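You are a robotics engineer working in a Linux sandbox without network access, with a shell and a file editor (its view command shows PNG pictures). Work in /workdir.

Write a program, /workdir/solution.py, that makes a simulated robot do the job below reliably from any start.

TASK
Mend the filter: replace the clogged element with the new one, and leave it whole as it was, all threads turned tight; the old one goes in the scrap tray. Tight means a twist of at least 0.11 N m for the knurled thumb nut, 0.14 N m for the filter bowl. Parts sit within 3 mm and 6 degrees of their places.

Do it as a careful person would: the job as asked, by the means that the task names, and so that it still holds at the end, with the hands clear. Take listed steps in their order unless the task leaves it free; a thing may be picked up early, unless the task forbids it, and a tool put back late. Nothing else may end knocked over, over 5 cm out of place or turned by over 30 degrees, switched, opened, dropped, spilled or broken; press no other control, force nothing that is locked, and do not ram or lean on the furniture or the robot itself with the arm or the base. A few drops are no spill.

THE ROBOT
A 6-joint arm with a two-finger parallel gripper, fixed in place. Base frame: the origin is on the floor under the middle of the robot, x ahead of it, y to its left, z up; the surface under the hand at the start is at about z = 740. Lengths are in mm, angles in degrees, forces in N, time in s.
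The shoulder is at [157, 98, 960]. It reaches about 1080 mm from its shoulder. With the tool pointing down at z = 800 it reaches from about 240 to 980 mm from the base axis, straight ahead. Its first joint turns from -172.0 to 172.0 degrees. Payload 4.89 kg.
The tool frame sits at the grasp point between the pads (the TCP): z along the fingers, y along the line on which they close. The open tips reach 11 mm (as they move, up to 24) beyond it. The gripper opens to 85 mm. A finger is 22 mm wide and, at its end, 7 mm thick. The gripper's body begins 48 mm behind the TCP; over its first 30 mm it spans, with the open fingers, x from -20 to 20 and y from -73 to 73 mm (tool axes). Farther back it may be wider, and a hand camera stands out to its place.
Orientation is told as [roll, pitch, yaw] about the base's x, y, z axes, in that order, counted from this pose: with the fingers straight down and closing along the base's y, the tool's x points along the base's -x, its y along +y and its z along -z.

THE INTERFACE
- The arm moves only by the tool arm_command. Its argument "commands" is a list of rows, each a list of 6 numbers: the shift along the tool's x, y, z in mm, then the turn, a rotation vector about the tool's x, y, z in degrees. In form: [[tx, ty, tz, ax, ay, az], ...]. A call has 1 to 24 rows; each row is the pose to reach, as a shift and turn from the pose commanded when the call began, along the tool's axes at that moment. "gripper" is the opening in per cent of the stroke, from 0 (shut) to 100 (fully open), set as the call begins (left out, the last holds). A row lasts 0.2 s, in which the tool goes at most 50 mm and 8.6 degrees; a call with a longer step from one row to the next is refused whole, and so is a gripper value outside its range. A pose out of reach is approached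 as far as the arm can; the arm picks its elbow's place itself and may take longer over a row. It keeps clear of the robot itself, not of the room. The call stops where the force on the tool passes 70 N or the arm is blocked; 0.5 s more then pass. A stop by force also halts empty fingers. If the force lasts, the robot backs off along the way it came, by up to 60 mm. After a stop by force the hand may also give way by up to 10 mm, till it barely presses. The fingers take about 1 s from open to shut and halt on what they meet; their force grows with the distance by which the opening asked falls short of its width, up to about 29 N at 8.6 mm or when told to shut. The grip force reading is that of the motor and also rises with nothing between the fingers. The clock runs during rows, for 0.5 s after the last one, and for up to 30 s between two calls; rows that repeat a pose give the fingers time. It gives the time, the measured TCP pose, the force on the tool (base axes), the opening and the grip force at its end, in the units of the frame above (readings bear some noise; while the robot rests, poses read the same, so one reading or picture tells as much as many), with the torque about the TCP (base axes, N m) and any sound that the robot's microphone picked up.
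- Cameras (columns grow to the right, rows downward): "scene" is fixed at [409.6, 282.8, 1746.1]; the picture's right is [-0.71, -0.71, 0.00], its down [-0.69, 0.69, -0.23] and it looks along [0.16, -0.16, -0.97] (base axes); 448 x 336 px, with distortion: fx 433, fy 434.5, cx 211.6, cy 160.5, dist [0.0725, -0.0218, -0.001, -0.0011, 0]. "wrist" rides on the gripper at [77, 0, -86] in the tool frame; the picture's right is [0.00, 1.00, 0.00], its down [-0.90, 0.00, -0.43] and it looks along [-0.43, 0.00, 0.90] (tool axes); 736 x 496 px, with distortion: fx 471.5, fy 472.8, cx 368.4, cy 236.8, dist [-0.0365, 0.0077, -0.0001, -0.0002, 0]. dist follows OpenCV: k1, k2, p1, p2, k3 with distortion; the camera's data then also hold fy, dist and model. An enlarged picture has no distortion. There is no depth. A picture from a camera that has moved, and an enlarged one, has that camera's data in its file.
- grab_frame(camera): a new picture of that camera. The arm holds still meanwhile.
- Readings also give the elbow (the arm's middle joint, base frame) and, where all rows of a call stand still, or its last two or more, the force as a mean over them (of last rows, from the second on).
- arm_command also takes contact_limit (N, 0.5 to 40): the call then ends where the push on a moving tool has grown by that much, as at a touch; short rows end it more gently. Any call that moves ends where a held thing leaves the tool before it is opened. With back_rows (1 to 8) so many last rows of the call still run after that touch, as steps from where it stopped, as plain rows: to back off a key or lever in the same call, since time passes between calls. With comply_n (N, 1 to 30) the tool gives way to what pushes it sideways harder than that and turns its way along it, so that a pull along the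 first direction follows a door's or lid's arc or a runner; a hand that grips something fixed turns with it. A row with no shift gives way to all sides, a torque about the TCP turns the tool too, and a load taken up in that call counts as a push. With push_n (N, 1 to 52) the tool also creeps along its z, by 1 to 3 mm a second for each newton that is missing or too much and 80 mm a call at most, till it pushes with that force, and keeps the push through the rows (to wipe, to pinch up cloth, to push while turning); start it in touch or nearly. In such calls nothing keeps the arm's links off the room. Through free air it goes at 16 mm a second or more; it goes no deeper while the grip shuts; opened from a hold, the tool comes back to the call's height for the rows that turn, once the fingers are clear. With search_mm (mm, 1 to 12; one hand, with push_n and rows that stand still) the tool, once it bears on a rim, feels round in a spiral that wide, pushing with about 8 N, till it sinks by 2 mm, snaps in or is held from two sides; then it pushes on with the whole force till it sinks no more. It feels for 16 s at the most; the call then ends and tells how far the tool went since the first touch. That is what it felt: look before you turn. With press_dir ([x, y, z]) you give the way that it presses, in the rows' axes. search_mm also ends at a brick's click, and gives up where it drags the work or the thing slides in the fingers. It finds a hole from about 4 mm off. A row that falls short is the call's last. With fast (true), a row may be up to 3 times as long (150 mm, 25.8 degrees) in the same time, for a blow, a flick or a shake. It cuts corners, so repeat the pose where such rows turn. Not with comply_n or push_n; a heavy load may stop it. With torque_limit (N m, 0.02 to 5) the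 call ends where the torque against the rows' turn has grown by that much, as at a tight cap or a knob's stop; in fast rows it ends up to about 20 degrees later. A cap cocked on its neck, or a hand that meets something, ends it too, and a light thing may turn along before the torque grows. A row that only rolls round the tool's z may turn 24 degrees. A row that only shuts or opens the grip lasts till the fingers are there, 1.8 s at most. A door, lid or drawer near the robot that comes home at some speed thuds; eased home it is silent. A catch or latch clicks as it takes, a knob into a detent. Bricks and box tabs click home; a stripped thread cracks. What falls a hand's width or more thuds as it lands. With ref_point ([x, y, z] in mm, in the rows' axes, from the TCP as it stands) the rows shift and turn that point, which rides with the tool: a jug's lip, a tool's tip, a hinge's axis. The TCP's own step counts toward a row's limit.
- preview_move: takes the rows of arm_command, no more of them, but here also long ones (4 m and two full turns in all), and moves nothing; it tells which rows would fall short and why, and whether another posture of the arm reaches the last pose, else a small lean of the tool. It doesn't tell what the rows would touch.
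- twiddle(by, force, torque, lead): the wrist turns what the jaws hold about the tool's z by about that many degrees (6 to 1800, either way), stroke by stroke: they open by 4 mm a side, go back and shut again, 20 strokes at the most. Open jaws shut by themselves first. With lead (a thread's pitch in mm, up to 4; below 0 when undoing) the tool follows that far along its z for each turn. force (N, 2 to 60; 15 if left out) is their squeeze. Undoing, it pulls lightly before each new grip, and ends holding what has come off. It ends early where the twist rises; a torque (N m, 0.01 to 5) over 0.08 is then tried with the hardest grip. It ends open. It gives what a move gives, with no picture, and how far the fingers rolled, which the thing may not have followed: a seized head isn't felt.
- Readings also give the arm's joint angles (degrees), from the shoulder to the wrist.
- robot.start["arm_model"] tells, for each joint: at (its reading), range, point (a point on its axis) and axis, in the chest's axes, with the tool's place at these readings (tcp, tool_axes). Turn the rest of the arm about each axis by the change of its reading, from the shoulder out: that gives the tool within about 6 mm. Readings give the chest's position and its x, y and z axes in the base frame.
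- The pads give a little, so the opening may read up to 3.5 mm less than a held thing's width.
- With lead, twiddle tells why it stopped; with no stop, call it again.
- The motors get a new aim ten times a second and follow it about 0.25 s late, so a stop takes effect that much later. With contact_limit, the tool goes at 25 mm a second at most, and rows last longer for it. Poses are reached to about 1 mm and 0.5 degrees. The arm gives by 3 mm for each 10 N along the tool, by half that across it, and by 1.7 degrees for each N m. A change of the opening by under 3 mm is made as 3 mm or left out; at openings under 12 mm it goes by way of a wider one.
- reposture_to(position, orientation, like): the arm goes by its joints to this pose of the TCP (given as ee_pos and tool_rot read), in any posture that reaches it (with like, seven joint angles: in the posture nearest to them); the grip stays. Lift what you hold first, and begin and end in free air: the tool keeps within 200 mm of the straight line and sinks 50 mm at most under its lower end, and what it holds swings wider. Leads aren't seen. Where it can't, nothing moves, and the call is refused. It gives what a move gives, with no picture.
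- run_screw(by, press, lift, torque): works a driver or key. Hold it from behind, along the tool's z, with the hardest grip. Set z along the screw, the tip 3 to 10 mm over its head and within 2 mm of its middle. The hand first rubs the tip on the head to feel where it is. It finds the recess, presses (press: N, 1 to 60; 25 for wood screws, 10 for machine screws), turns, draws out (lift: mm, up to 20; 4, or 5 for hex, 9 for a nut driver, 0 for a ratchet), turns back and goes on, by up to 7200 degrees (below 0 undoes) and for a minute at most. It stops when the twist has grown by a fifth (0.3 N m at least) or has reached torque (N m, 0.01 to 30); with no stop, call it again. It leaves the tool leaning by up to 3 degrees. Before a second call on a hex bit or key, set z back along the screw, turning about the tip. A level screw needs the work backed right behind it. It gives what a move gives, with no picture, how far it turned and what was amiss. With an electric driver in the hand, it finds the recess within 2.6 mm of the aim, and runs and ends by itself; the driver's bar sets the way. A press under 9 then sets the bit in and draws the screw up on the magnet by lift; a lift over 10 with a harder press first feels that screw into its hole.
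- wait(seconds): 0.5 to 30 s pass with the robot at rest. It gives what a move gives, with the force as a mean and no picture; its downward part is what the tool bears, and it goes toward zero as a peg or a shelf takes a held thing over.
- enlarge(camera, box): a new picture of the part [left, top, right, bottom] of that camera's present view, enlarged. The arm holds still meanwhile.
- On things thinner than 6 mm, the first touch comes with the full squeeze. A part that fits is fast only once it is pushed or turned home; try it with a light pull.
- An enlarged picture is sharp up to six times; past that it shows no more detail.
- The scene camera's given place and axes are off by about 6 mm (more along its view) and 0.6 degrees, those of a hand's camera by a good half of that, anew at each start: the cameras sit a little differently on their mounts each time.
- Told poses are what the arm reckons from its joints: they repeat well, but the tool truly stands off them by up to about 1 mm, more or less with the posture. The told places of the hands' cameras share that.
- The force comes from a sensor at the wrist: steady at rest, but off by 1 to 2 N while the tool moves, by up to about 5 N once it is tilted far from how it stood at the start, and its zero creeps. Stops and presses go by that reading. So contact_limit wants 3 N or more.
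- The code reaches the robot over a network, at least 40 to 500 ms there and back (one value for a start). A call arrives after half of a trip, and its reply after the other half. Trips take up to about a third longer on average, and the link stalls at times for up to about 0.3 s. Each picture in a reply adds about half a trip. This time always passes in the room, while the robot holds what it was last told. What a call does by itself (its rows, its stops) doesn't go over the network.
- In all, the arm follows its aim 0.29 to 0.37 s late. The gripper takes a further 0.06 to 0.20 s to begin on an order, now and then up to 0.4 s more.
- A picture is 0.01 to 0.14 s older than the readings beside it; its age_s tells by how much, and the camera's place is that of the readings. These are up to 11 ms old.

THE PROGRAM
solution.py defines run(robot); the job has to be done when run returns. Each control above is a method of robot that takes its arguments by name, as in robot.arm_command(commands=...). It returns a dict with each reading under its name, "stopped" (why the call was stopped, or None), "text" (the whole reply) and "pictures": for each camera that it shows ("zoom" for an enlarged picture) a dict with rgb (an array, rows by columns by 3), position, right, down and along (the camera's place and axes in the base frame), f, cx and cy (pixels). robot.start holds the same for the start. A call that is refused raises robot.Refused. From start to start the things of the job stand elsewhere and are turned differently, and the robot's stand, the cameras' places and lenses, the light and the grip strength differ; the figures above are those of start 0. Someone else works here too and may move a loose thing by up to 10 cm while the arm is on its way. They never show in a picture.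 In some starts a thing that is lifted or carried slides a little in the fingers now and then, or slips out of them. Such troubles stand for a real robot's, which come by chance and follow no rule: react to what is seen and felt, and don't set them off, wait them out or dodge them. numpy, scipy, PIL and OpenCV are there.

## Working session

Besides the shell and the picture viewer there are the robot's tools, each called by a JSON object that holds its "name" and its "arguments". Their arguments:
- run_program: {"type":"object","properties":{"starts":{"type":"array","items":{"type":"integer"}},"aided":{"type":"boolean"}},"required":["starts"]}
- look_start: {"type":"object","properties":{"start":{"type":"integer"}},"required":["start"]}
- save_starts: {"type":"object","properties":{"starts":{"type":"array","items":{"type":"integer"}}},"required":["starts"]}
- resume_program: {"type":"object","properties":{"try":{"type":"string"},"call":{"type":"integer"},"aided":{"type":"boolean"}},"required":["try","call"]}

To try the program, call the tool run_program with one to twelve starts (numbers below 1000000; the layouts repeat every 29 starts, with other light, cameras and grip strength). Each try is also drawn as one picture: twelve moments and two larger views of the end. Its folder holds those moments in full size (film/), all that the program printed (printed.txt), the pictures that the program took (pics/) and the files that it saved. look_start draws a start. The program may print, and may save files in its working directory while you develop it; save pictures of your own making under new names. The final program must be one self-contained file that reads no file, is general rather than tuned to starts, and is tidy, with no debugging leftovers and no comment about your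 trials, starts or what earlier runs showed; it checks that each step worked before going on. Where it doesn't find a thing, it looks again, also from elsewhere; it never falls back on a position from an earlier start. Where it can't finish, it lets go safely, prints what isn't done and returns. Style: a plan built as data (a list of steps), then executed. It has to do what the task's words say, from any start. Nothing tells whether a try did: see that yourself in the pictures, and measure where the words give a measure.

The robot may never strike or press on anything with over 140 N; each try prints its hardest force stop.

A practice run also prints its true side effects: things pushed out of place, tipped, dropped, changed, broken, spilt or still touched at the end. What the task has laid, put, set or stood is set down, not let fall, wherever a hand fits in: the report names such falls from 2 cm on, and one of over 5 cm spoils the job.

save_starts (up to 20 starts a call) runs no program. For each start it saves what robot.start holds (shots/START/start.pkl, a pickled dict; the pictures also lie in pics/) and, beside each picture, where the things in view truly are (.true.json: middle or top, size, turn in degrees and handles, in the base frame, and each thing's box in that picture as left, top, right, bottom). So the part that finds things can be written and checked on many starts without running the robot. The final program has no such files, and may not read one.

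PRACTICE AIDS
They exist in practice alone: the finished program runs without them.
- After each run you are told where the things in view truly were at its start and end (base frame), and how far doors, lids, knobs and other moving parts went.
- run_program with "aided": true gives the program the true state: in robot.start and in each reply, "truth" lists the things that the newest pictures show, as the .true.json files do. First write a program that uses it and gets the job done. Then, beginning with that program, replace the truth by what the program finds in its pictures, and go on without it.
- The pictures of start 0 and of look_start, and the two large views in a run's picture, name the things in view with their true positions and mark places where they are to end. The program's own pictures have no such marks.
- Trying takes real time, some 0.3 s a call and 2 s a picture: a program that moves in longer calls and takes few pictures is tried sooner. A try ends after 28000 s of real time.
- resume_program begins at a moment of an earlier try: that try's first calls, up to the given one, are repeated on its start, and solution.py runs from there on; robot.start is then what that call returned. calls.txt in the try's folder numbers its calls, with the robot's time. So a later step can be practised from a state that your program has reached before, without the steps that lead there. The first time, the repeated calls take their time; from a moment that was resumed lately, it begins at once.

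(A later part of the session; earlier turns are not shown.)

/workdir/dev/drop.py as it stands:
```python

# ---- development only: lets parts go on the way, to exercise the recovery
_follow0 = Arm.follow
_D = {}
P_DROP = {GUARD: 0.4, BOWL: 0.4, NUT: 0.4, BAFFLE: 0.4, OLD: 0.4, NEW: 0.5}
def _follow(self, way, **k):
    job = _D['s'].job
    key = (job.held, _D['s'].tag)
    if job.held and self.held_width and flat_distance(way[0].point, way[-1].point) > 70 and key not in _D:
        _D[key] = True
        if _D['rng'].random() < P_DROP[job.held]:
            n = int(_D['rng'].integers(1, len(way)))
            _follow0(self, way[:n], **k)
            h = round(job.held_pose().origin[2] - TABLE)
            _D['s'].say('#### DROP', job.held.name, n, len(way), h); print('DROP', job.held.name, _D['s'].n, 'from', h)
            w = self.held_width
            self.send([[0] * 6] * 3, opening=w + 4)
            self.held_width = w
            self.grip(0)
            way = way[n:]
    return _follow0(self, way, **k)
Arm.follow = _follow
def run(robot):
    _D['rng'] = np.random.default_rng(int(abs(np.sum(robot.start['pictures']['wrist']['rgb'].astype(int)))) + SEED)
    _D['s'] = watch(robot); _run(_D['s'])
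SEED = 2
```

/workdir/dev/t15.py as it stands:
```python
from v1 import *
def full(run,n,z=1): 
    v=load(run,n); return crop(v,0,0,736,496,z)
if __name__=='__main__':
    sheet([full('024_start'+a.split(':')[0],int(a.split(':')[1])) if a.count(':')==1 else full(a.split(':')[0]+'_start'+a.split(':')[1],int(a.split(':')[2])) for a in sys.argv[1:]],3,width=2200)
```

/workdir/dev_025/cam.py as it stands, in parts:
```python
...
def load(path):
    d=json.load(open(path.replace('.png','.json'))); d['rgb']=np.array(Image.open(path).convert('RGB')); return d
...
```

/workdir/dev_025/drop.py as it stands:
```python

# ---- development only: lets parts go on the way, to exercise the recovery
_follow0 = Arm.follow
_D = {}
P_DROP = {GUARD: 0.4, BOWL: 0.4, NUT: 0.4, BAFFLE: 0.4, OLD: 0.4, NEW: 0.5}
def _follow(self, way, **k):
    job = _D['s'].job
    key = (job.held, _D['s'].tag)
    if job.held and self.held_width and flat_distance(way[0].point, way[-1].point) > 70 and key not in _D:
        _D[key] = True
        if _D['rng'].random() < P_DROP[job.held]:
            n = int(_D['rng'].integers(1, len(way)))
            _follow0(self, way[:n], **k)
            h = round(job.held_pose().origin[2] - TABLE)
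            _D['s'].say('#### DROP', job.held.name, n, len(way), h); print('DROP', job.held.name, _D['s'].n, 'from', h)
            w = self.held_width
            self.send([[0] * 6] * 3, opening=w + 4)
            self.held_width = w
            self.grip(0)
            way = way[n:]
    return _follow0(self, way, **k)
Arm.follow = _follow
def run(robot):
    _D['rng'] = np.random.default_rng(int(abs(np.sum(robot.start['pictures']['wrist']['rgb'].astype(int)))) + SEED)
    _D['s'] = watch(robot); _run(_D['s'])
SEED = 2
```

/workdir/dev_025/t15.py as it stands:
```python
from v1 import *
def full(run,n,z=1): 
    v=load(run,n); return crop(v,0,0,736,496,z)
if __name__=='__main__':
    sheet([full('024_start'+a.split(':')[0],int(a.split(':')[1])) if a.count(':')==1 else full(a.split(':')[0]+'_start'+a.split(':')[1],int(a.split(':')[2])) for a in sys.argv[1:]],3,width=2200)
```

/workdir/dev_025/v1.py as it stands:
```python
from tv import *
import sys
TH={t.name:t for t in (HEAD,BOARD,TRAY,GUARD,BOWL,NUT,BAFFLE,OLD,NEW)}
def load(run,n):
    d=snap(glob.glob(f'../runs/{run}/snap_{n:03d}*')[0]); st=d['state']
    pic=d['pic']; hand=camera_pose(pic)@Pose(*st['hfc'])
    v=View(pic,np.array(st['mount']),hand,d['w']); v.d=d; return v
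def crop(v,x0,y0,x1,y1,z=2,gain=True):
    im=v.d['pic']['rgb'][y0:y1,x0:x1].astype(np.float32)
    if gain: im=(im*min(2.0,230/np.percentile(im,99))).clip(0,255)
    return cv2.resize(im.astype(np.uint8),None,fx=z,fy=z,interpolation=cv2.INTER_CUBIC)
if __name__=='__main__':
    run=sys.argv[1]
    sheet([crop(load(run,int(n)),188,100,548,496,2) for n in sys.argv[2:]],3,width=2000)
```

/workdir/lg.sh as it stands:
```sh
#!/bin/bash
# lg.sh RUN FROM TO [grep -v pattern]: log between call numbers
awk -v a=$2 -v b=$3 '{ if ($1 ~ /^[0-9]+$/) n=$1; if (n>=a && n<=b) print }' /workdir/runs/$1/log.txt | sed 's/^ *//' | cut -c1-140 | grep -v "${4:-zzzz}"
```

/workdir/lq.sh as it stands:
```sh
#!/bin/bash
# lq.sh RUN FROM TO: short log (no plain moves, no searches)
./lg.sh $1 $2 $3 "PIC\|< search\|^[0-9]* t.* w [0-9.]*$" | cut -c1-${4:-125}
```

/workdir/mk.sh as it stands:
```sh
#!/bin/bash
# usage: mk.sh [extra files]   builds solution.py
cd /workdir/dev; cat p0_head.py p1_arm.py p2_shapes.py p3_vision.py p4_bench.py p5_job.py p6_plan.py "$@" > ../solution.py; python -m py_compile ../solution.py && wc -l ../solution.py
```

View /workdir/runs/026_start107/film.png

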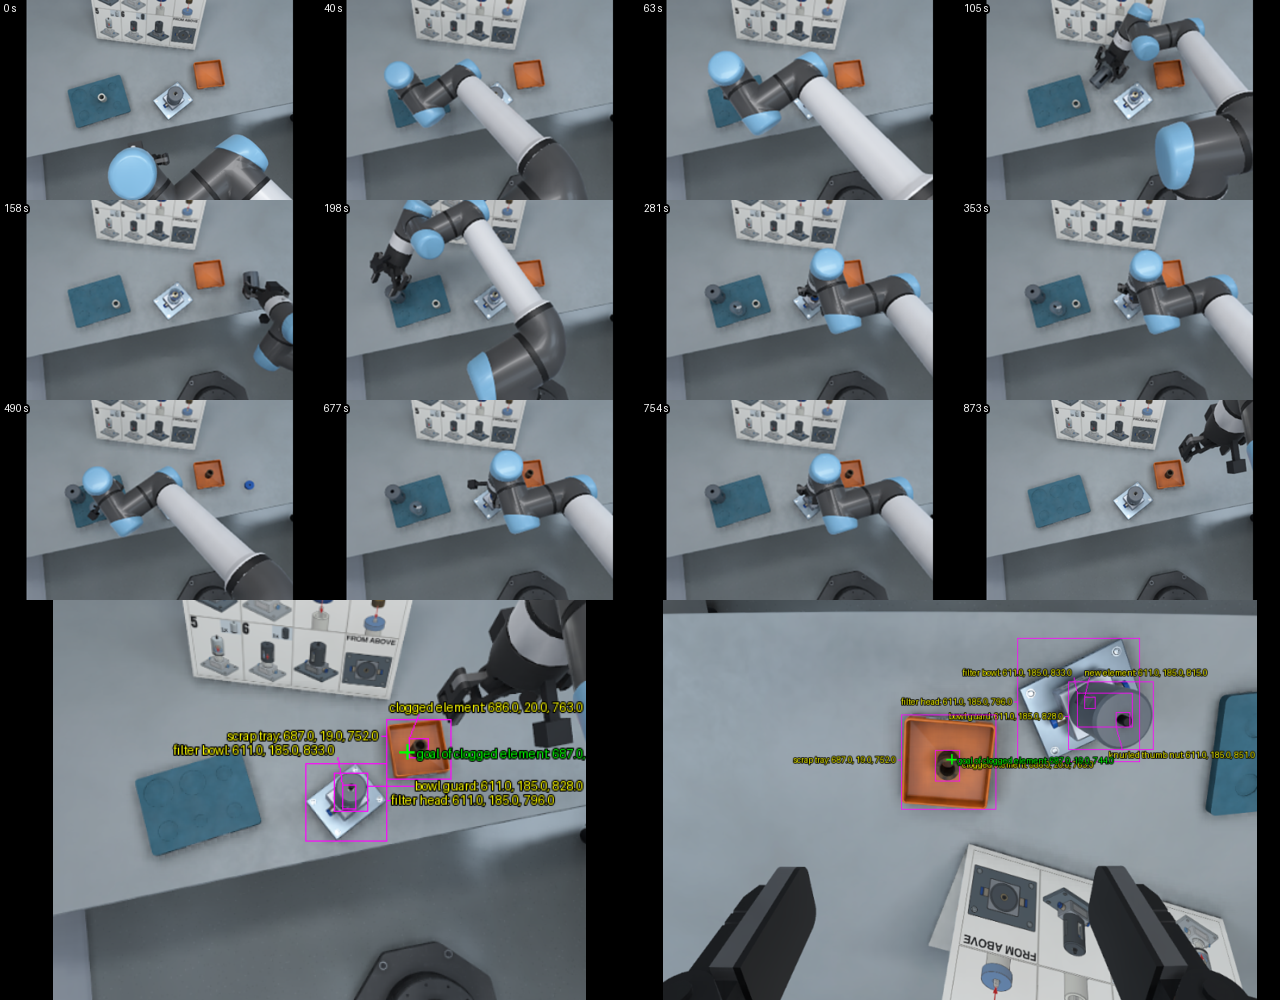

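```bash
cd /workdir; for r in runs/026_*; do echo -n "$r: "; awk '/> tighten/{t=1;n=$3" "$4} t&&/ T /{for(i=1;i<=NF;i++) if($i=="T"){v=$(i+1); if (v<0) v=-v; if(v>m)m=v}} t&&/> shows_fitted/{printf "%s %.2f | ", n, m; t=0;m=0}' $r/log.txt; echo; done; cd dev; cat slips.py; python slips.py 026
```

```text
runs/026_start100: thumb nut 0.18 | filter bowl 0.25 | 
runs/026_start101: thumb nut 0.21 | filter bowl 0.22 | 
runs/026_start102: thumb nut 0.17 | filter bowl 0.23 | 
runs/026_start103: thumb nut 0.17 | filter bowl 0.22 | 
runs/026_start104: thumb nut 0.20 | filter bowl 0.24 | 
runs/026_start105: thumb nut 0.19 | filter bowl 0.22 | 
runs/026_start106: thumb nut 0.21 | filter bowl 0.24 | 
runs/026_start107: thumb nut 0.17 | filter bowl 0.22 | 
runs/026_start108: thumb nut 0.19 | filter bowl 0.23 | 
runs/026_start109: thumb nut 0.17 | filter bowl 0.22 | 
runs/026_start110: thumb nut 0.18 | filter bowl 0.23 | 
runs/026_start111: thumb nut 0.18 | filter bowl 0.23 | 
import glob,re,sys
for f in sorted(sum((glob.glob(f'/workdir/runs/{r}_*/log.txt') for r in sys.argv[1:]),[])):
    L=open(f).read().split('\n')
    for i,l in enumerate(L):
        if re.match(r'\s*> recover it slipped',l):
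            forced=any('#### DROP' in x for x in L[max(0,i-16):i])
            name=l.split('fingers ')[1]
            key={'thumb nut':'knurled','baffle':'baffle'}.get(name,name)
            calls=[j for j in range(i) if re.match(r'\s*\d+ t\d+',L[j])]
            tr=[x.strip() for x in L[calls[-1]-3:i+8] if 'TRUE' in x and key in x]
            print(f.split('/')[-2],'FORCED' if forced else 'natural',name,'|',' '.join(L[calls[-2]].split()[:5]),'->',' '.join(L[calls[-1]].split()[1:5]),re.findall(r'stopped in row \d+',L[calls[-1]]),'|',tr[-1].split(key)[-1] if tr else None)
026_start100 natural thumb nut | 230 t535 711.9 294.0 779.5 -> t537 711.9 293.9 804.8 [] |  thumb nut 712 291 758 yaw 127 tilt 0
026_start105 natural new element | 21 t43 635.0 317.5 792.9 -> t45 634.9 317.2 817.2 ['stopped in row 4'] |  635 318 773 yaw -68 tilt 0
026_start105 natural new element | 200 t434 565.6 318.6 814.6 -> t436 598.7 262.5 814.7 ['stopped in row 5'] |  591 226 759 yaw 80 tilt 180
026_start107 natural bowl guard | 42 t81 611.1 184.8 957.1 -> t84 659.6 384.7 957.5 ['stopped in row 15'] |  727 292 768 yaw -144 tilt 90
026_start107 natural filter bowl | 328 t702 630.5 476.7 844.2 -> t705 618.4 288.1 844.0 ['stopped in row 15'] |  620 329 787 yaw 93 tilt 0
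026_start109 natural baffle | 150 t326 688.7 66.8 919.0 -> t330 699.3 -11.1 919.4 ['stopped in row 6'] |  disc 678 -13 745 yaw -128 tilt 0
026_start110 natural baffle | 147 t315 693.4 281.5 919.1 -> t319 712.9 503.9 918.5 ['stopped in row 16'] |  disc 725 527 759 yaw 131 tilt 180
```

```bash
cd /workdir; cp -r dev dev_026; sed -i 's/^SEED = 2/SEED = 3/' dev/drop.py; ./mk.sh spy.py drop.py
```

```text
1645 ../solution.py
```

{"name": "run_program", "arguments": {"starts": [112,113,114,115,116,117,118,119,120,121,122,123], "aided": true}}

```text
start 112: the program ran to its end; ended at 989 s after 465 calls; force stops 0; side effects: none; picture: runs/027_start112/film.png
truly, at the start (base frame, mm): filter head middle [715.0, 136.0, 796.0], turned -117.0 degrees; new element middle [782.0, 388.0, 773.0], turned 44.0 degrees; baffle disc middle [715.0, 136.0, 839.0], turned -117.0 degrees; filter bowl middle [715.0, 136.0, 833.0], turned -117.0 degrees; bowl guard middle [715.0, 136.0, 828.0], turned -117.0 degrees; clogged element middle [715.0, 136.0, 815.0], turned -117.0 degrees; scrap tray top [796.0, -26.0, 744.0], turned -80.0 degrees; scrap tray middle [796.0, -26.0, 752.0], turned -80.0 degrees
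truly, at the end (base frame, mm): filter head middle [710.0, 134.0, 796.0], turned -113.0 degrees; knurled thumb nut middle [710.0, 134.0, 851.0], turned -74.0 degrees; filter bowl middle [710.0, 134.0, 833.0], turned 133.0 degrees; bowl guard middle [710.0, 134.0, 828.0], turned -116.0 degrees; clogged element middle [796.0, -26.0, 763.0], turned -140.0 degrees; scrap tray top [796.0, -26.0, 744.0], turned -80.0 degrees; scrap tray middle [796.0, -26.0, 752.0], turned -80.0 degrees
DROP clogged element 168 from 153
put the clogged element in the scrap tray: it slipped out of the fingers
DROP new element 206 from 83
fit the new element: it slipped out of the fingers
DROP bowl guard 401 from 37
push the guard home: the bowl guard meets something above its place
The filter is mended.

start 113: the program ran to its end; ended at 1735 s after 952 calls; force stops 0; side effects: filter guard on the floor; picture: runs/027_start113/film.png
truly, at the start (base frame, mm): filter head middle [668.0, 283.0, 796.0], turned -63.0 degrees; new element middle [761.0, 517.0, 773.0], turned -156.0 degrees; filter bowl middle [668.0, 283.0, 833.0], turned -63.0 degrees; bowl guard middle [668.0, 283.0, 828.0], turned -63.0 degrees; scrap tray top [746.0, 112.0, 744.0], turned -61.0 degrees; scrap tray middle [746.0, 112.0, 752.0], turned -61.0 degrees
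truly, at the end (base frame, mm): filter head middle [667.0, 279.0, 796.0], turned -64.0 degrees; new element middle [667.0, 278.0, 815.0], turned 109.0 degrees; baffle disc middle [667.0, 278.0, 839.0], turned -64.0 degrees; knurled thumb nut middle [667.0, 279.0, 851.0], turned -84.0 degrees; filter bowl middle [667.0, 279.0, 833.0], turned -41.0 degrees; bowl guard middle [349.0, -103.0, 28.0], turned 71.0 degrees; clogged element middle [745.0, 113.0, 763.0], turned -63.0 degrees; scrap tray top [746.0, 112.0, 744.0], turned -61.0 degrees; scrap tray middle [746.0, 112.0, 752.0], turned -61.0 degrees
DROP new element 23 from 39
stand the new element ready: it slipped out of the fingers
DROP thumb nut 144 from 153
unscrew the thumb nut: it slipped out of the fingers
DROP new element 249 from 97
fit the new element: it slipped out of the fingers
screw the bowl tight: the filter bowl is no longer where it was
DROP filter bowl 366 from 83
screw the bowl tight: it slipped out of the fingers
screw the bowl tight: it slipped out of the fingers
DROP bowl guard 510 from 114
push the guard home: it slipped out of the fingers
push the guard home: the bowl guard cannot be kept in sight
push the guard home: the bowl guard cannot be kept in sight
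push the guard home: the bowl guard cannot be kept in sight
push the guard home: the bowl guard is no longer where it was
push the guard home: it slipped out of the fingers
push the guard home: the bowl guard cannot be kept in sight
Not done: push the guard home; take the hand away

start 114: the program ran to its end; ended at 1346 s after 677 calls; force stops 0; side effects: filter element on the floor; picture: runs/027_start114/film.png
truly, at the start (base frame, mm): filter head middle [723.0, 251.0, 796.0], turned -131.0 degrees; new element middle [749.0, 506.0, 773.0], turned -16.0 degrees; baffle disc middle [723.0, 251.0, 839.0], turned -131.0 degrees; filter bowl middle [723.0, 251.0, 833.0], turned -131.0 degrees; bowl guard middle [723.0, 251.0, 828.0], turned -131.0 degrees; clogged element middle [723.0, 251.0, 815.0], turned -131.0 degrees; scrap tray top [690.0, 95.0, 744.0], turned -90.0 degrees; scrap tray middle [690.0, 95.0, 752.0], turned -90.0 degrees
truly, at the end (base frame, mm): filter head middle [723.0, 251.0, 796.0], turned -131.0 degrees; baffle disc middle [724.0, -55.0, 745.0], turned -131.0 degrees; knurled thumb nut middle [738.0, 549.0, 758.0], turned 78.0 degrees; filter bowl middle [787.0, 401.0, 801.0], turned -61.0 degrees; bowl guard middle [724.0, 486.0, 796.0], turned -130.0 degrees; clogged element middle [690.0, 95.0, 763.0], turned -131.0 degrees; scrap tray top [690.0, 95.0, 744.0], turned -90.0 degrees; scrap tray middle [690.0, 95.0, 752.0], turned -90.0 degrees
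DROP new element 23 from 95
stand the new element ready: it slipped out of the fingers
DROP thumb nut 143 from 153
unscrew the thumb nut: it slipped out of the fingers
DROP new element 222 from 67
fit the new element: it slipped out of the fingers
fit the new element: the new element is no longer where it was
fit the new element: the new element is no longer where it was
fit the new element: the new element cannot be got at
fit the new element: the new element cannot be kept in sight
fit the new element: the new element cannot be got at
fit the new element: the new element is nowhere to be seen
Not done: fit the new element; fit the baffle; screw the thumb nut tight; screw the bowl tight; push the guard home; take the hand away

start 115: the program ran to its end; ended at 1025 s after 498 calls; force stops 0; side effects: filter clogged was dropped, not set down; picture: runs/027_start115/film.png
truly, at the start (base frame, mm): filter head middle [750.0, 185.0, 796.0], turned -112.0 degrees; new element middle [784.0, 389.0, 773.0], turned 151.0 degrees; filter bowl middle [750.0, 185.0, 833.0], turned -112.0 degrees; bowl guard middle [750.0, 185.0, 828.0], turned -112.0 degrees; clogged element middle [750.0, 185.0, 815.0], turned -112.0 degrees; scrap tray top [758.0, 11.0, 744.0], turned -110.0 degrees
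truly, at the end (base frame, mm): filter head middle [750.0, 185.0, 796.0], turned -112.0 degrees; new element middle [751.0, 184.0, 815.0], turned -169.0 degrees; baffle disc middle [751.0, 184.0, 839.0], turned -113.0 degrees; knurled thumb nut middle [750.0, 185.0, 851.0], turned -39.0 degrees; filter bowl middle [939.0, 289.0, 764.0], turned -173.0 degrees; clogged element middle [759.0, 11.0, 763.0], turned 176.0 degrees; scrap tray top [758.0, 11.0, 744.0], turned -110.0 degrees; scrap tray middle [758.0, 11.0, 752.0], turned -110.0 degrees
DROP bowl guard 43 from 152
DROP baffle 151 from 153
lift off the baffle: it slipped out of the fingers
DROP clogged element 188 from 153
put the clogged element in the scrap tray: it slipped out of the fingers
DROP filter bowl 315 from 128
screw the bowl tight: it slipped out of the fingers
screw the bowl tight: the filter bowl cannot be got at
screw the bowl tight: the filter bowl cannot be got at
screw the bowl tight: the filter bowl is nowhere to be seen
screw the bowl tight: the filter bowl is nowhere to be seen
screw the bowl tight: the filter bowl is nowhere to be seen
screw the bowl tight: the filter bowl is nowhere to be seen
Not done: screw the bowl tight; push the guard home; take the hand away

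start 116: the program ran to its end; ended at 559 s after 240 calls; force stops 6, the hardest at 112 N; side effects: none; picture: runs/027_start116/film.png
truly, at the start (base frame, mm): filter head middle [686.0, 140.0, 796.0], turned -121.0 degrees; new element middle [534.0, 428.0, 773.0], turned -107.0 degrees; filter bowl middle [686.0, 140.0, 833.0], turned -121.0 degrees; bowl guard middle [686.0, 140.0, 828.0], turned -121.0 degrees; clogged element middle [686.0, 140.0, 815.0], turned -121.0 degrees; scrap tray top [549.0, -48.0, 744.0], turned -78.0 degrees; scrap tray middle [549.0, -48.0, 752.0], turned -78.0 degrees
truly, at the end (base frame, mm): filter head middle [686.0, 140.0, 796.0], turned -121.0 degrees; new element middle [554.0, 356.0, 771.0], turned -107.0 degrees; baffle disc middle [699.0, -102.0, 745.0], turned -96.0 degrees; knurled thumb nut middle [633.0, 361.0, 758.0], turned -137.0 degrees; filter bowl middle [554.0, 427.0, 801.0], turned 42.0 degrees; bowl guard middle [626.0, 495.0, 794.0], turned -121.0 degrees; clogged element middle [686.0, 140.0, 815.0], turned -121.0 degrees; scrap tray top [549.0, -48.0, 744.0], turned -78.0 degrees; scrap tray middle [549.0, -48.0, 752.0], turned -78.0 degrees
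DROP filter bowl 77 from 152
unscrew the bowl: it slipped out of the fingers
DROP thumb nut 145 from 154
unscrew the thumb nut: it slipped out of the fingers
DROP baffle 180 from 153
lift off the baffle: it slipped out of the fingers
lift off the baffle: the arm was stopped on its way
lift off the baffle: the arm was stopped on its way
lift off the baffle: the arm was stopped on its way
lift off the baffle: the arm was stopped on its way
lift off the baffle: the arm was stopped on its way
lift off the baffle: the arm was stopped on its way
DROP baffle 232 from 149
let go safely: it slipped out of the fingers
Not done: lift off the baffle; put the clogged element in the scrap tray; fit the new element; fit the baffle; screw the thumb nut tight; screw the bowl tight; push the guard home; take the hand away

start 117: the program ran to its end; ended at 1433 s after 769 calls; force stops 0; side effects: filter bowl on the floor; picture: runs/027_start117/film.png
truly, at the start (base frame, mm): filter head middle [707.0, 168.0, 796.0], turned -80.0 degrees; new element middle [733.0, 416.0, 773.0], turned 15.0 degrees; filter bowl middle [707.0, 168.0, 833.0], turned -80.0 degrees; bowl guard middle [707.0, 168.0, 828.0], turned -80.0 degrees; clogged element middle [707.0, 168.0, 815.0], turned -80.0 degrees; scrap tray top [710.0, -13.0, 744.0], turned -128.0 degrees; scrap tray middle [710.0, -13.0, 752.0], turned -128.0 degrees
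truly, at the end (base frame, mm): filter head middle [707.0, 167.0, 796.0], turned -79.0 degrees; new element middle [707.0, 168.0, 815.0], turned 23.0 degrees; baffle disc middle [708.0, 167.0, 839.0], turned -115.0 degrees; knurled thumb nut middle [707.0, 167.0, 851.0], turned -166.0 degrees; bowl guard middle [729.0, 519.0, 794.0], turned -80.0 degrees; clogged element middle [710.0, -13.0, 763.0], turned -79.0 degrees; scrap tray top [710.0, -13.0, 744.0], turned -128.0 degrees; scrap tray middle [710.0, -13.0, 752.0], turned -128.0 degrees
stand the new element ready: it slipped out of the fingers
DROP thumb nut 144 from 153
unscrew the thumb nut: it slipped out of the fingers
unscrew the thumb nut: it slipped out of the fingers
DROP baffle 210 from 153
lift off the baffle: it slipped out of the fingers
lift off the baffle: the baffle is no longer where it was
DROP thumb nut 319 from 142
screw the thumb nut tight: it slipped out of the fingers
screw the thumb nut tight: the thumb nut has slid in the fingers
DROP filter bowl 413 from 68
screw the bowl tight: it slipped out of the fingers
screw the bowl tight: the filter bowl cannot be got at
screw the bowl tight: the filter bowl is not where it seemed to be
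screw the bowl tight: the filter bowl is nowhere to be seen
screw the bowl tight: the filter bowl is nowhere to be seen
screw the bowl tight: the filter bowl is nowhere to be seen
screw the bowl tight: the filter bowl is nowhere to be seen
Not done: screw the bowl tight; push the guard home; take the hand away

start 118: the program ran to its end; ended at 986 s after 433 calls; force stops 0; side effects: none; picture: runs/027_start118/film.png
truly, at the start (base frame, mm): filter head middle [670.0, 170.0, 796.0], turned -71.0 degrees; new element middle [671.0, 434.0, 773.0], turned 131.0 degrees; filter bowl middle [670.0, 170.0, 833.0], turned -71.0 degrees; bowl guard middle [670.0, 170.0, 828.0], turned -71.0 degrees; clogged element middle [670.0, 170.0, 815.0], turned -71.0 degrees; scrap tray top [614.0, -1.0, 744.0], turned -92.0 degrees; scrap tray middle [614.0, -1.0, 752.0], turned -92.0 degrees; filter service board middle [720.0, 421.0, 747.0], turned -97.0 degrees
truly, at the end (base frame, mm): filter head middle [669.0, 169.0, 796.0], turned -71.0 degrees; new element middle [669.0, 169.0, 815.0], turned 128.0 degrees; knurled thumb nut middle [669.0, 169.0, 851.0], turned -66.0 degrees; filter bowl middle [669.0, 169.0, 833.0], turned -87.0 degrees; bowl guard middle [669.0, 169.0, 828.0], turned 41.0 degrees; clogged element middle [613.0, 0.0, 763.0], turned -71.0 degrees; scrap tray top [614.0, -1.0, 744.0], turned -92.0 degrees; scrap tray middle [614.0, -1.0, 752.0], turned -92.0 degrees
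DROP bowl guard 43 from 152
pull off the guard: it slipped out of the fingers
pull off the guard: the bowl guard is no longer where it was
DROP baffle 171 from 152
lift off the baffle: it slipped out of the fingers
DROP new element 229 from 97
fit the new element: it slipped out of the fingers
screw the bowl tight: it slipped out of the fingers
The filter is mended.

start 119: the program ran to its end; ended at 530 s after 286 calls; force stops 0; side effects: none; picture: runs/027_start119/film.png
truly, at the start (base frame, mm): filter head middle [880.0, 155.0, 796.0], turned -72.0 degrees; new element middle [869.0, 302.0, 754.0], turned 17.0 degrees; filter bowl middle [880.0, 155.0, 833.0], turned -72.0 degrees; bowl guard middle [880.0, 155.0, 828.0], turned -72.0 degrees; clogged element middle [880.0, 155.0, 815.0], turned -72.0 degrees; scrap tray top [744.0, -21.0, 744.0], turned -91.0 degrees; scrap tray middle [744.0, -21.0, 752.0], turned -91.0 degrees
truly, at the end (base frame, mm): filter head middle [880.0, 155.0, 796.0], turned -72.0 degrees; new element middle [799.0, 264.0, 759.0], turned 26.0 degrees; baffle disc middle [810.0, 449.0, 757.0], turned 59.0 degrees; knurled thumb nut middle [809.0, 384.0, 758.0], turned -154.0 degrees; filter bowl middle [728.0, 453.0, 801.0], turned 6.0 degrees; bowl guard middle [808.0, 519.0, 794.0], turned -68.0 degrees; clogged element middle [741.0, -21.0, 763.0], turned -72.0 degrees; scrap tray top [744.0, -21.0, 744.0], turned -91.0 degrees; scrap tray middle [744.0, -21.0, 752.0], turned -91.0 degrees
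stand the new element ready: the new element cannot be got at
DROP bowl guard 54 from 153
DROP new element 204 from 37
fit the new element: it slipped out of the fingers
fit the new element: the new element cannot be got at
fit the new element: the new element is no longer where it was
fit the new element: the new element cannot be got at
fit the new element: the new element cannot be got at
fit the new element: the new element cannot be got at
fit the new element: the new element cannot be got at
Not done: fit the new element; fit the baffle; screw the thumb nut tight; screw the bowl tight; push the guard home; take the hand away

start 120: the program ran to its end; ended at 1234 s after 606 calls; force stops 0; side effects: none; picture: runs/027_start120/film.png
truly, at the start (base frame, mm): filter head middle [754.0, 212.0, 796.0], turned -74.0 degrees; new element middle [832.0, 442.0, 773.0], turned 162.0 degrees; baffle disc middle [754.0, 212.0, 839.0], turned -74.0 degrees; filter bowl middle [754.0, 212.0, 833.0], turned -74.0 degrees; bowl guard middle [754.0, 212.0, 828.0], turned -74.0 degrees; clogged element middle [754.0, 212.0, 815.0], turned -74.0 degrees; scrap tray top [777.0, 13.0, 744.0], turned -126.0 degrees; scrap tray middle [777.0, 13.0, 752.0], turned -126.0 degrees
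truly, at the end (base frame, mm): filter head middle [754.0, 212.0, 796.0], turned -74.0 degrees; new element middle [753.0, 212.0, 815.0], turned -67.0 degrees; filter bowl middle [754.0, 212.0, 833.0], turned -101.0 degrees; bowl guard middle [754.0, 212.0, 828.0], turned 111.0 degrees; clogged element middle [778.0, 12.0, 763.0], turned -32.0 degrees; scrap tray top [777.0, 13.0, 744.0], turned -126.0 degrees; scrap tray middle [777.0, 13.0, 752.0], turned -126.0 degrees
DROP new element 23 from 39
stand the new element ready: it slipped out of the fingers
DROP bowl guard 58 from 153
pull off the guard: it slipped out of the fingers
pull off the guard: the bowl guard has swung round in the fingers
unscrew the thumb nut: it slipped out of the fingers
DROP clogged element 272 from 153
put the clogged element in the scrap tray: it slipped out of the fingers
DROP new element 334 from 67
fit the new element: it slipped out of the fingers
DROP filter bowl 490 from 39
screw the bowl tight: it slipped out of the fingers
screw the bowl tight: it slipped out of the fingers
The filter is mended.

start 121: the program ran to its end; ended at 799 s after 404 calls; force stops 0; side effects: filter bowl on the floor; picture: runs/027_start121/film.png
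truly, at the start (base frame, mm): filter head middle [668.0, 212.0, 796.0], turned -82.0 degrees; new element middle [597.0, 441.0, 773.0], turned -169.0 degrees; filter bowl middle [668.0, 212.0, 833.0], turned -82.0 degrees; bowl guard middle [668.0, 212.0, 828.0], turned -82.0 degrees; scrap tray top [601.0, 51.0, 744.0], turned -105.0 degrees; scrap tray middle [601.0, 51.0, 752.0], turned -105.0 degrees
truly, at the end (base frame, mm): filter head middle [663.0, 211.0, 796.0], turned -86.0 degrees; new element middle [597.0, 441.0, 773.0], turned -169.0 degrees; baffle disc middle [663.0, 211.0, 839.0], turned -86.0 degrees; knurled thumb nut middle [663.0, 211.0, 851.0], turned -86.0 degrees; filter bowl middle [595.0, 314.0, 25.0], turned 10.0 degrees; bowl guard middle [674.0, 618.0, 794.0], turned -82.0 degrees; clogged element middle [663.0, 211.0, 815.0], turned -86.0 degrees; scrap tray top [601.0, 51.0, 744.0], turned -105.0 degrees; scrap tray middle [601.0, 51.0, 752.0], turned -105.0 degrees
DROP filter bowl 56 from 153
unscrew the bowl: it slipped out of the fingers
unscrew the bowl: the fingers did not close squarely on the filter bowl
unscrew the bowl: the fingers did not close squarely on the filter bowl
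unscrew the bowl: the filter bowl is nowhere to be seen
unscrew the bowl: the filter bowl is nowhere to be seen
unscrew the bowl: the filter bowl is nowhere to be seen
unscrew the bowl: the filter bowl is nowhere to be seen
Not done: unscrew the bowl; unscrew the thumb nut; lift off the baffle; put the clogged element in the scrap tray; fit the new element; fit the baffle; screw the thumb nut tight; screw the bowl tight; push the guard home; take the hand away

start 122: the program ran to its end; ended at 842 s after 434 calls; force stops 0; side effects: none; picture: runs/027_start122/film.png
truly, at the start (base frame, mm): filter head middle [746.0, 55.0, 796.0], turned -34.0 degrees; new element middle [690.0, 359.0, 773.0], turned 17.0 degrees; filter bowl middle [746.0, 55.0, 833.0], turned -34.0 degrees; bowl guard middle [746.0, 55.0, 828.0], turned -34.0 degrees; clogged element middle [746.0, 55.0, 815.0], turned -34.0 degrees; scrap tray top [710.0, -106.0, 744.0], turned -95.0 degrees; scrap tray middle [710.0, -106.0, 752.0], turned -95.0 degrees
truly, at the end (base frame, mm): filter head middle [746.0, 54.0, 796.0], turned -33.0 degrees; knurled thumb nut middle [746.0, 54.0, 851.0], turned -51.0 degrees; filter bowl middle [746.0, 54.0, 833.0], turned -145.0 degrees; bowl guard middle [746.0, 54.0, 828.0], turned -33.0 degrees; clogged element middle [710.0, -97.0, 763.0], turned -34.0 degrees; scrap tray top [710.0, -106.0, 744.0], turned -95.0 degrees; scrap tray middle [710.0, -106.0, 752.0], turned -95.0 degrees
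DROP thumb nut 132 from 153
unscrew the thumb nut: it slipped out of the fingers
DROP baffle 168 from 153
lift off the baffle: it slipped out of the fingers
DROP new element 228 from 38
fit the new element: it slipped out of the fingers
DROP baffle 268 from 82
fit the baffle: it slipped out of the fingers
screw the thumb nut tight: it slipped out of the fingers
The filter is mended.

start 123: the program ran to its end; ended at 1058 s after 557 calls; force stops 0; side effects: none; picture: runs/027_start123/film.png
truly, at the start (base frame, mm): filter head middle [704.0, 112.0, 796.0], turned -118.0 degrees; new element middle [614.0, 310.0, 773.0], turned 46.0 degrees; filter bowl middle [704.0, 112.0, 833.0], turned -118.0 degrees; bowl guard middle [704.0, 112.0, 828.0], turned -118.0 degrees; clogged element middle [704.0, 112.0, 815.0], turned -118.0 degrees; scrap tray top [678.0, -65.0, 744.0], turned -84.0 degrees; scrap tray middle [678.0, -65.0, 752.0], turned -84.0 degrees
truly, at the end (base frame, mm): filter head middle [704.0, 112.0, 796.0], turned -119.0 degrees; new element middle [703.0, 112.0, 815.0], turned -175.0 degrees; knurled thumb nut middle [704.0, 112.0, 851.0], turned -39.0 degrees; filter bowl middle [704.0, 112.0, 833.0], turned 127.0 degrees; bowl guard middle [704.0, 112.0, 828.0], turned 126.0 degrees; clogged element middle [677.0, -66.0, 763.0], turned -88.0 degrees; scrap tray top [678.0, -65.0, 744.0], turned -84.0 degrees; scrap tray middle [678.0, -65.0, 752.0], turned -84.0 degrees; air filter leaflet middle [929.0, 128.0, 873.0], turned -98.0 degrees
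DROP bowl guard 43 from 153
pull off the guard: it slipped out of the fingers
DROP thumb nut 194 from 152
unscrew the thumb nut: it slipped out of the fingers
DROP baffle 230 from 152
lift off the baffle: it slipped out of the fingers
DROP clogged element 266 from 152
put the clogged element in the scrap tray: it slipped out of the fingers
DROP new element 305 from 67
fit the new element: it slipped out of the fingers
DROP baffle 384 from 81
fit the baffle: it slipped out of the fingers
DROP bowl guard 509 from 37
push the guard home: the bowl guard has slid in the fingers
The filter is mended.
```

```bash
cd /workdir; ./lg.sh 027_start116 178 205 "PIC" | cut -c1-170
```

```text
178 t405 685.2 140.1 880.5 r -0.3 0.2 0.0 F -1.6 -1.0 -0.3 T -0.01 w 36.0
TRUE baffle disc 686 140 859 yaw -121 tilt 0
HOLD baffle disc [-0.9  0.  21.5] tilt 0
179 t407 685.4 140.2 918.4 r 0.1 -0.1 0.0 F -1.2 0.0 0.1 T -0.03 w 36.0
TRUE baffle disc 686 140 898 yaw -121 tilt 1
> set_down .
180 t409 670.8 211.1 919.3 r 0.1 0.2 -12.1 F -0.8 -0.7 -0.1 T -0.01 w 36.0
TRUE baffle disc 671 211 898 yaw -133 tilt 0
#### DROP baffle 5 21 153
181 t411 670.8 210.9 919.4 r 0.2 0.2 -12.1 F -1.1 -0.6 0.1 T 0.0 w 39.7 heard: thud
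TRUE baffle disc 662 215 754 yaw -132 tilt 32
SLID baffle disc [  8.9   1.6 165.4] tilt 32
182 t413 670.8 210.9 919.4 r 0.2 0.2 -12.1 F -1.1 -0.7 0.1 T -0.01 w 0.0
! set_down Slipped('it slipped out of the fingers')
> recover it slipped out of the fingers baffle
183 t416 670.8 210.9 919.4 r 0.2 0.2 -12.1 F -1.2 -0.7 0.1 T -0.01 w 0.0
> find baffle [670.8 211.0 740.0 tilt 0 yaw 0]
184 t417 670.7 211.1 950.0 r 0.2 0.2 -12.1 F -1.0 -0.9 0.1 T -0.01 w 0.0
185 t419 671.0 211.1 949.9 r -0.1 -0.2 -0.2 F -1.0 -0.1 0.2 T -0.01 w 75.7
< search baffle (0.94 [661.3 217.0 740.0 tilt 0 yaw 0])
> pick_up baffle
187 t421 661.5 217.2 917.1 r -0.1 0.0 -0.2 F -1.2 -0.9 -0.4 T -0.01 w 85.3
< sight baffle True [661.3 216.7 740.0 tilt 0 yaw 0] 0.92
< sight thumb nut True [633.0 361.5 751.8 tilt 1 yaw -0] 0.93
< best_grasp <661.3 216.7 766.0 y-40 p0.0> 9.60
< best_grasp <661.3 216.7 766.0 y-40 p0.0> 9.60
189 t424 661.5 217.1 917.1 r -0.2 0.0 -39.9 F -1.1 -0.3 0.6 T -0.01 w 60.3
190 t426 661.3 216.2 795.8 r -0.2 0.0 -39.8 F -1.1 -1.0 0.5 T 0.01 w 60.3
< search baffle (0.62 [657.4 219.0 752.0 tilt 0 yaw -0])
< sight baffle True [660.7 215.4 740.0 tilt 0 yaw -0] 0.55
192 t429 660.8 215.8 787.7 r -0.2 0.0 -39.8 F -1.2 0.0 0.7 T 0.0 w 50.5
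193 t432 660.6 215.9 766.7 r 0.2 0.0 -40.2 F -1.7 -0.6 0.5 T 0.0 w 50.5
194 t434 660.5 216.0 766.8 r 0.2 0.0 -40.2 F -1.7 -0.5 0.4 T 0.01 w 36.5
195 t436 660.6 216.1 791.9 r 0.2 0.0 -40.2 F -1.1 -0.2 -0.1 T -0.01 w 36.5
TRUE baffle disc 662 215 779 yaw -132 tilt 32
HOLD baffle disc [-1.8  0.  12.9] tilt 32
> set_down .
> carry <629.5 425.1 919.0 y-50 p0.0>
196 t443 630.1 425.1 918.8 r 0.1 0.0 -49.9 F -1.5 -0.4 0.3 T -0.02 w 36.5
TRUE baffle disc 631 424 906 yaw -142 tilt 32
197 t444 630.1 425.2 918.6 r 0.1 0.0 -49.9 F -1.7 -0.2 0.1 T -0.02 w 36.5
< measure_grasp baffle -4.86 -0.12 17.81 lean 36.11 match 0.97
< sight service board True [589.6 422.9 740.0 tilt 0 yaw -87] 0.65
< sight new element True [553.3 356.8 751.7 tilt 1 yaw 0] 0.97
< sight bowl guard True [625.3 495.7 751.9 tilt 1 yaw -121] 0.90
< sight filter bowl True [548.8 426.1 753.2 tilt 1 yaw -0] 0.75
< sight thumb nut True [633.0 361.0 751.8 tilt 1 yaw -0] 0.96
199 t449 555.8 425.8 919.2 r 0.0 36.5 -0.1 F 0.1 0.0 0.8 T -0.05 w 36.5
TRUE baffle disc 549 426 909 yaw -96 tilt 7
200 t452 558.9 426.9 858.0 r 0.0 36.4 -0.2 F 2.2 -1.0 6.9 T -0.06 w 35.7 stops so far: 1, the hardest at 110 N stopped in row 8: the force o
TRUE baffle disc 552 427 851 yaw -97 tilt 5
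SLID baffle disc [1.4 0.1 9.7] tilt 5
TRUE filter bowl 551 427 800 yaw 39 tilt 0
! set_down Trouble('the arm was stopped on its way')
> recover the arm was stopped on its way baffle
201 t456 558.5 427.0 876.3 r 0.3 36.4 0.0 F -0.9 -0.1 0.8 T -0.07 w 35.7 stops so far: 1, the hardest at 110 N
TRUE baffle disc 551 427 870 yaw -96 tilt 5
TRUE filter bowl 551 427 801 yaw 39 tilt 0
202 t458 558.1 426.9 918.6 r 0.2 36.4 0.0 F -0.5 -0.2 1.1 T -0.07 w 35.7 stops so far: 1, the hardest at 110 N
TRUE baffle disc 551 427 912 yaw -96 tilt 5
> set_down .
203 t462 549.1 425.3 918.6 r 0.0 -0.1 -0.1 F -1.5 0.3 -0.3 T -0.01 w 35.7 stops so far: 1, the hardest at 110 N
TRUE baffle disc 547 425 909 yaw -95 tilt 31
< measure_grasp baffle -2.34 -0.06 13.71 lean 42.96 match 0.98
< sight service board True [589.6 423.2 740.0 tilt 0 yaw -87] 0.77
< sight new element True [553.3 356.7 751.7 tilt 1 yaw 0] 0.98
< sight filter bowl True [551.2 427.5 753.1 tilt 1 yaw -0] 0.76
205 t466 556.7 425.7 919.0 r -0.2 42.9 0.0 F -0.2 0.2 1.1 T -0.03 w 35.7 stops so far: 1, the hardest at 110 N
TRUE baffle disc 549 426 913 yaw -96 tilt 12
```

```bash
cd /workdir; ./lg.sh 027_start119 14 36 "PIC" | cut -c1-150; echo ...; ./lq.sh 027_start119 203 290 | head -80
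```

```text
===== stand the new element ready at call 14 cpu 4 mount [ 1.35  0.87 -2.93 -0.38 -0.24 -0.15]
> pick_up new element
15 t29 946.9 130.6 917.1 r 0.1 -0.1 0.3 F -0.1 0.4 0.1 T -0.01 w 85.2
< search new element (0.57 [1060.6 125.7 754.0 tilt 89 yaw 84])
< sight new element True [1060.7 125.8 754.0 tilt 89 yaw 84] 0.58
< best_grasp <1061.2 130.2 768.7 y-96 p50.0> -60.90
> drag new element
! drag Trouble('the new element cannot be got at')
! pick_up Trouble('the new element cannot be got at')
> recover the new element cannot be got at new element
17 t31 946.9 130.8 917.1 r 0.0 -0.1 0.3 F -0.2 0.3 0.2 T -0.01 w 85.2
> find new element [1060.7 125.8 754.0 tilt 89 yaw 84]
18 t32 938.0 128.8 949.7 r 0.1 -0.1 0.3 F -0.5 -0.1 0.2 T -0.03 w 85.2
19 t34 940.1 110.4 949.9 r 0.1 -0.1 -0.2 F -0.3 0.6 -0.1 T -0.01 w 85.2
< search new element (0.50 [1006.7 175.2 754.0 tilt 90 yaw -88])
21 t36 908.8 106.7 1040.0 r 0.1 -0.2 -0.2 F -0.1 -0.3 0.4 T -0.04 w 85.2
22 t39 908.5 106.7 1040.1 r 0.1 -0.1 69.7 F 0.0 0.2 0.3 T 0.0 w 85.2
< search new element (0.61 [863.5 321.0 754.0 tilt 90 yaw -73])
> pick_up new element
24 t42 868.6 303.0 916.6 r 0.0 0.0 0.0 F -0.6 -0.6 0.8 T -0.03 w 85.2
TRUE baffle disc 880 155 839 yaw -72 tilt 0
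< sight new element True [862.5 320.1 754.0 tilt 90 yaw -73] 0.89
< best_grasp <864.4 313.7 767.7 y-73 p-40.0> 9.27
< best_grasp <864.4 313.7 767.7 y-73 p-40.0> 9.27
26 t46 863.9 313.6 917.5 r 0.2 -40.0 -73.5 F -1.2 -0.5 2.2 T 0.11 w 52.4
27 t48 863.9 313.5 808.3 r -0.3 -40.1 -73.3 F -1.2 -0.5 2.7 T 0.12 w 52.4
< sight new element True [863.5 319.4 754.0 tilt 90 yaw -74] 0.72
29 t50 864.7 314.1 800.1 r -0.3 -40.1 -73.3 F -1.6 -0.5 2.5 T 0.18 w 42.4
30 t53 864.8 313.9 767.6 r 0.2 -40.0 -74.0 F -1.5 0.0 2.3 T 0.14 w 42.4
31 t54 864.8 314.0 767.8 r 0.2 -40.0 -74.0 F -1.2 -0.1 2.4 T 0.08 w 28.0
TRUE new element 869 301 754 yaw 17 tilt 90
32 t56 864.9 313.9 792.5 r 0.2 -40.0 -74.0 F -0.9 -0.5 2.0 T 0.1 w 28.0
TRUE new element 869 301 779 yaw 17 tilt 90
HOLD new element [-1.7  0.3 19. ] tilt 90
> set_down .
> carry <727.4 389.5 931.0 y-30 p0.0>
33 t61 727.9 389.1 931.8 r 0.0 0.0 -29.9 F -0.3 0.1 0.4 T -0.03 w 28.0
TRUE new element 729 388 913 yaw 9 tilt 130
34 t62 728.0 389.0 930.8 r 0.0 0.0 -29.9 F -0.2 0.1 -0.4 T -0.02 w 28.0
TRUE new element 729 389 912 yaw 9 tilt 130
< measure_grasp new element -14.79 0.17 30.23 lean 49.00 match 0.86
< sight service board True [768.7 448.9 740.0 tilt 0 yaw -90] 0.88
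36 t65 728.7 370.9 931.0 r 0.3 49.0 -30.1 F 2.0 0.8 1.0 T 0.18 w 28.0
TRUE new element 717 378 918 yaw -3 tilt 179
...
TRUE new element 729 383 796 yaw -3 tilt 180
HOLD new element [-0.6  0.5 19.7] tilt 180
> offer new element .
> carry <879.8 155.2 931.0 y0 p0.2>
TRUE new element 808 263 796 yaw 28 tilt 180
#### DROP new element 10 27 37
TRUE new element 799 264 759 yaw 26 tilt 180
SLID new element [ 7.6 -3.3 56.2] tilt 180
! carry Slipped('it slipped out of the fingers')
! offer Slipped('it slipped out of the fingers')
> recover it slipped out of the fingers new element
> find new element [807.4 263.2 740.0 tilt 0 yaw 0]
> pick_up new element
< sight new element True [1007.2 175.2 754.0 tilt 90 yaw -89] 0.52
< sight new element True [1067.5 159.3 754.0 tilt 91 yaw -99] 0.60
< sight new element True [1065.6 164.9 754.1 tilt 91 yaw -95] 0.57
< best_grasp <1063.0 131.7 768.0 y-95 p50.0> -67.72
> drag new element
! drag Trouble('the new element cannot be got at')
! pick_up Trouble('the new element cannot be got at')
> recover the new element cannot be got at new element
> find new element [1065.6 164.9 754.1 tilt 91 yaw -95]
> pick_up new element
< sight new element True [1029.0 -42.5 754.0 tilt 90 yaw 56] 0.48
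< sight new element True [969.6 46.2 754.0 tilt 90 yaw -17] 0.48
< sight new element True [983.0 28.2 754.0 tilt 89 yaw 79] 0.59
< best_grasp <984.3 34.7 767.7 y79 p-40.0> 9.21
< best_grasp <984.3 34.7 767.7 y79 p-40.0> 9.21
TRUE air filter leaflet 1118 219 873 yaw -98 tilt 0
< sight new element True [1023.0 238.7 754.1 tilt 90 yaw -0] 0.44
! pick_up Trouble('the new element is no longer where it was')
> recover the new element is no longer where it was new element
TRUE air filter leaflet 1120 218 873 yaw -97 tilt 0
> find new element [1023.0 238.7 754.1 tilt 90 yaw -0]
> pick_up new element
< sight new element True [1045.9 -20.8 754.0 tilt 90 yaw 63] 0.58
< sight new element True [1009.3 60.0 754.0 tilt 90 yaw -89] 0.63
< sight new element True [1013.2 20.4 754.0 tilt 90 yaw 82] 0.60
< best_grasp <1014.1 26.9 767.5 y82 p-40.0> -17.91
> drag new element
! drag Trouble('the new element cannot be got at')
! pick_up Trouble('the new element cannot be got at')
> recover the new element cannot be got at new element
> find new element [1013.2 20.4 754.0 tilt 90 yaw 82]
> pick_up new element
< sight new element True [1096.2 46.8 754.0 tilt 91 yaw -97] 0.43
< best_grasp <1092.1 15.9 767.4 y83 p-40.0> -99.06
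> drag new element
! drag Trouble('the new element cannot be got at')
! pick_up Trouble('the new element cannot be got at')
> recover the new element cannot be got at new element
> find new element [1096.2 46.8 754.0 tilt 91 yaw -97]
> pick_up new element
< sight new element True [1137.4 3.2 754.0 tilt 90 yaw 82] 0.49
< sight new element True [1136.6 3.1 754.0 tilt 89 yaw 82] 0.49
< best_grasp <1137.5 9.6 767.8 y82 p-40.0> -145.03
> drag new element
! drag Trouble('the new element cannot be got at')
! pick_up Trouble('the new element cannot be got at')
> recover the new element cannot be got at new element
> find new element [1136.6 3.1 754.0 tilt 89 yaw 82]
> pick_up new element
< sight new element True [1092.6 153.9 754.0 tilt 90 yaw -97] 0.61
< sight new element True [1090.9 160.3 754.0 tilt 91 yaw -92] 0.58
< best_grasp <1089.7 129.1 767.3 y88 p-40.0> -101.24
> drag new element
! drag Trouble('the new element cannot be got at')
! pick_up Trouble('the new element cannot be got at')
===== let go safely at call 284 cpu 32 mount [ 1.35  0.87 -2.93 -0.38 -0.24 -0.15]
```

```bash
cd /workdir; ./lg.sh 027_start119 0 14 "^[0-9]* t" | cut -c1-150;  ./lg.sh 027_start119 204 216 "^[0-9]* t" | cut -c1-150; cd dev; python t15.py 027:119:3 027:119:5 027:119:16 $(ls ../runs/027_start119/snap_2[01]* | sed 's/.*snap_\([0-9]*\).*/027:119:\1/' | head -3); python - <<'EOF'
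from t16 import *
v=load('027_start119',16); print(np.round(v.d['state']['leaflet'],2))
EOF
```

```text
TRUE filter head 880 155 796 yaw -72 tilt 0
TRUE new element 869 302 754 yaw 17 tilt 90
TRUE filter bowl 880 155 833 yaw -72 tilt 0
TRUE bowl guard 880 155 828 yaw -72 tilt 0
TRUE clogged element 880 155 815 yaw -72 tilt 0
TRUE scrap tray 744 -21 752 yaw -91 tilt 0
===== look over the bench at call 0 cpu 0 mount [0. 0. 0. 0. 0. 0.]
3 PIC survey-_survey
TRUE filter service board 769 448 747 yaw -89 tilt 0
5 PIC survey-_survey
< search filter head (0.85 [873.9 153.1 740.0 tilt 0 yaw 108])
< search filter head (0.00 None)
< search service board (0.20 [793.5 417.8 740.0 tilt 0 yaw 179])
< search service board (0.81 [763.6 448.4 740.0 tilt 0 yaw -90])
< search scrap tray (0.89 [734.9 -23.3 740.0 tilt 0 yaw -92])
< search scrap tray (0.69 [731.8 5.2 740.0 tilt 0 yaw 89])
< search new element (0.65 [974.5 66.3 754.0 tilt 90 yaw -95])
< search new element (0.54 [856.1 320.5 754.0 tilt 90 yaw -76])
===== measure the filter at call 5 cpu 3 mount [0. 0. 0. 0. 0. 0.]
TRUE air filter leaflet 1103 218 873 yaw -101 tilt 0
TRUE knurled thumb nut 880 155 851 yaw -72 tilt 0
7 PIC measure_filter-_line_up
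< sight filter head True [877.4 155.3 740.0 tilt 0 yaw 108] 0.85
< search new element (0.66 [1058.9 128.8 754.0 tilt 90 yaw 81])
< sight new element True [1058.9 128.8 754.0 tilt 90 yaw 81] 0.66
9 PIC measure_filter-_measure_filter
12 PIC measure_filter-_measure_filter
14 PIC measure_filter-_measure_filter
===== stand the new element ready at call 14 cpu 4 mount [ 1.35  0.87 -2.93 -0.38 -0.24 -0.15]
> pick_up new element
TRUE new element 808 263 796 yaw 28 tilt 180
#### DROP new element 10 27 37
TRUE new element 799 264 759 yaw 26 tilt 180
SLID new element [ 7.6 -3.3 56.2] tilt 180
! carry Slipped('it slipped out of the fingers')
! offer Slipped('it slipped out of the fingers')
> recover it slipped out of the fingers new element
> find new element [807.4 263.2 740.0 tilt 0 yaw 0]
211 PIC put_on-new_find
< search new element (0.49 [1085.4 106.9 754.0 tilt 90 yaw 74])
214 PIC put_on-new_find
< search new element (0.52 [990.0 100.0 754.0 tilt 90 yaw 77])
216 PIC put_on-new_find
< search new element (0.62 [986.3 97.5 754.0 tilt 90 yaw 62])
> pick_up new element
[[ 0.  0.  0. inf]]
```

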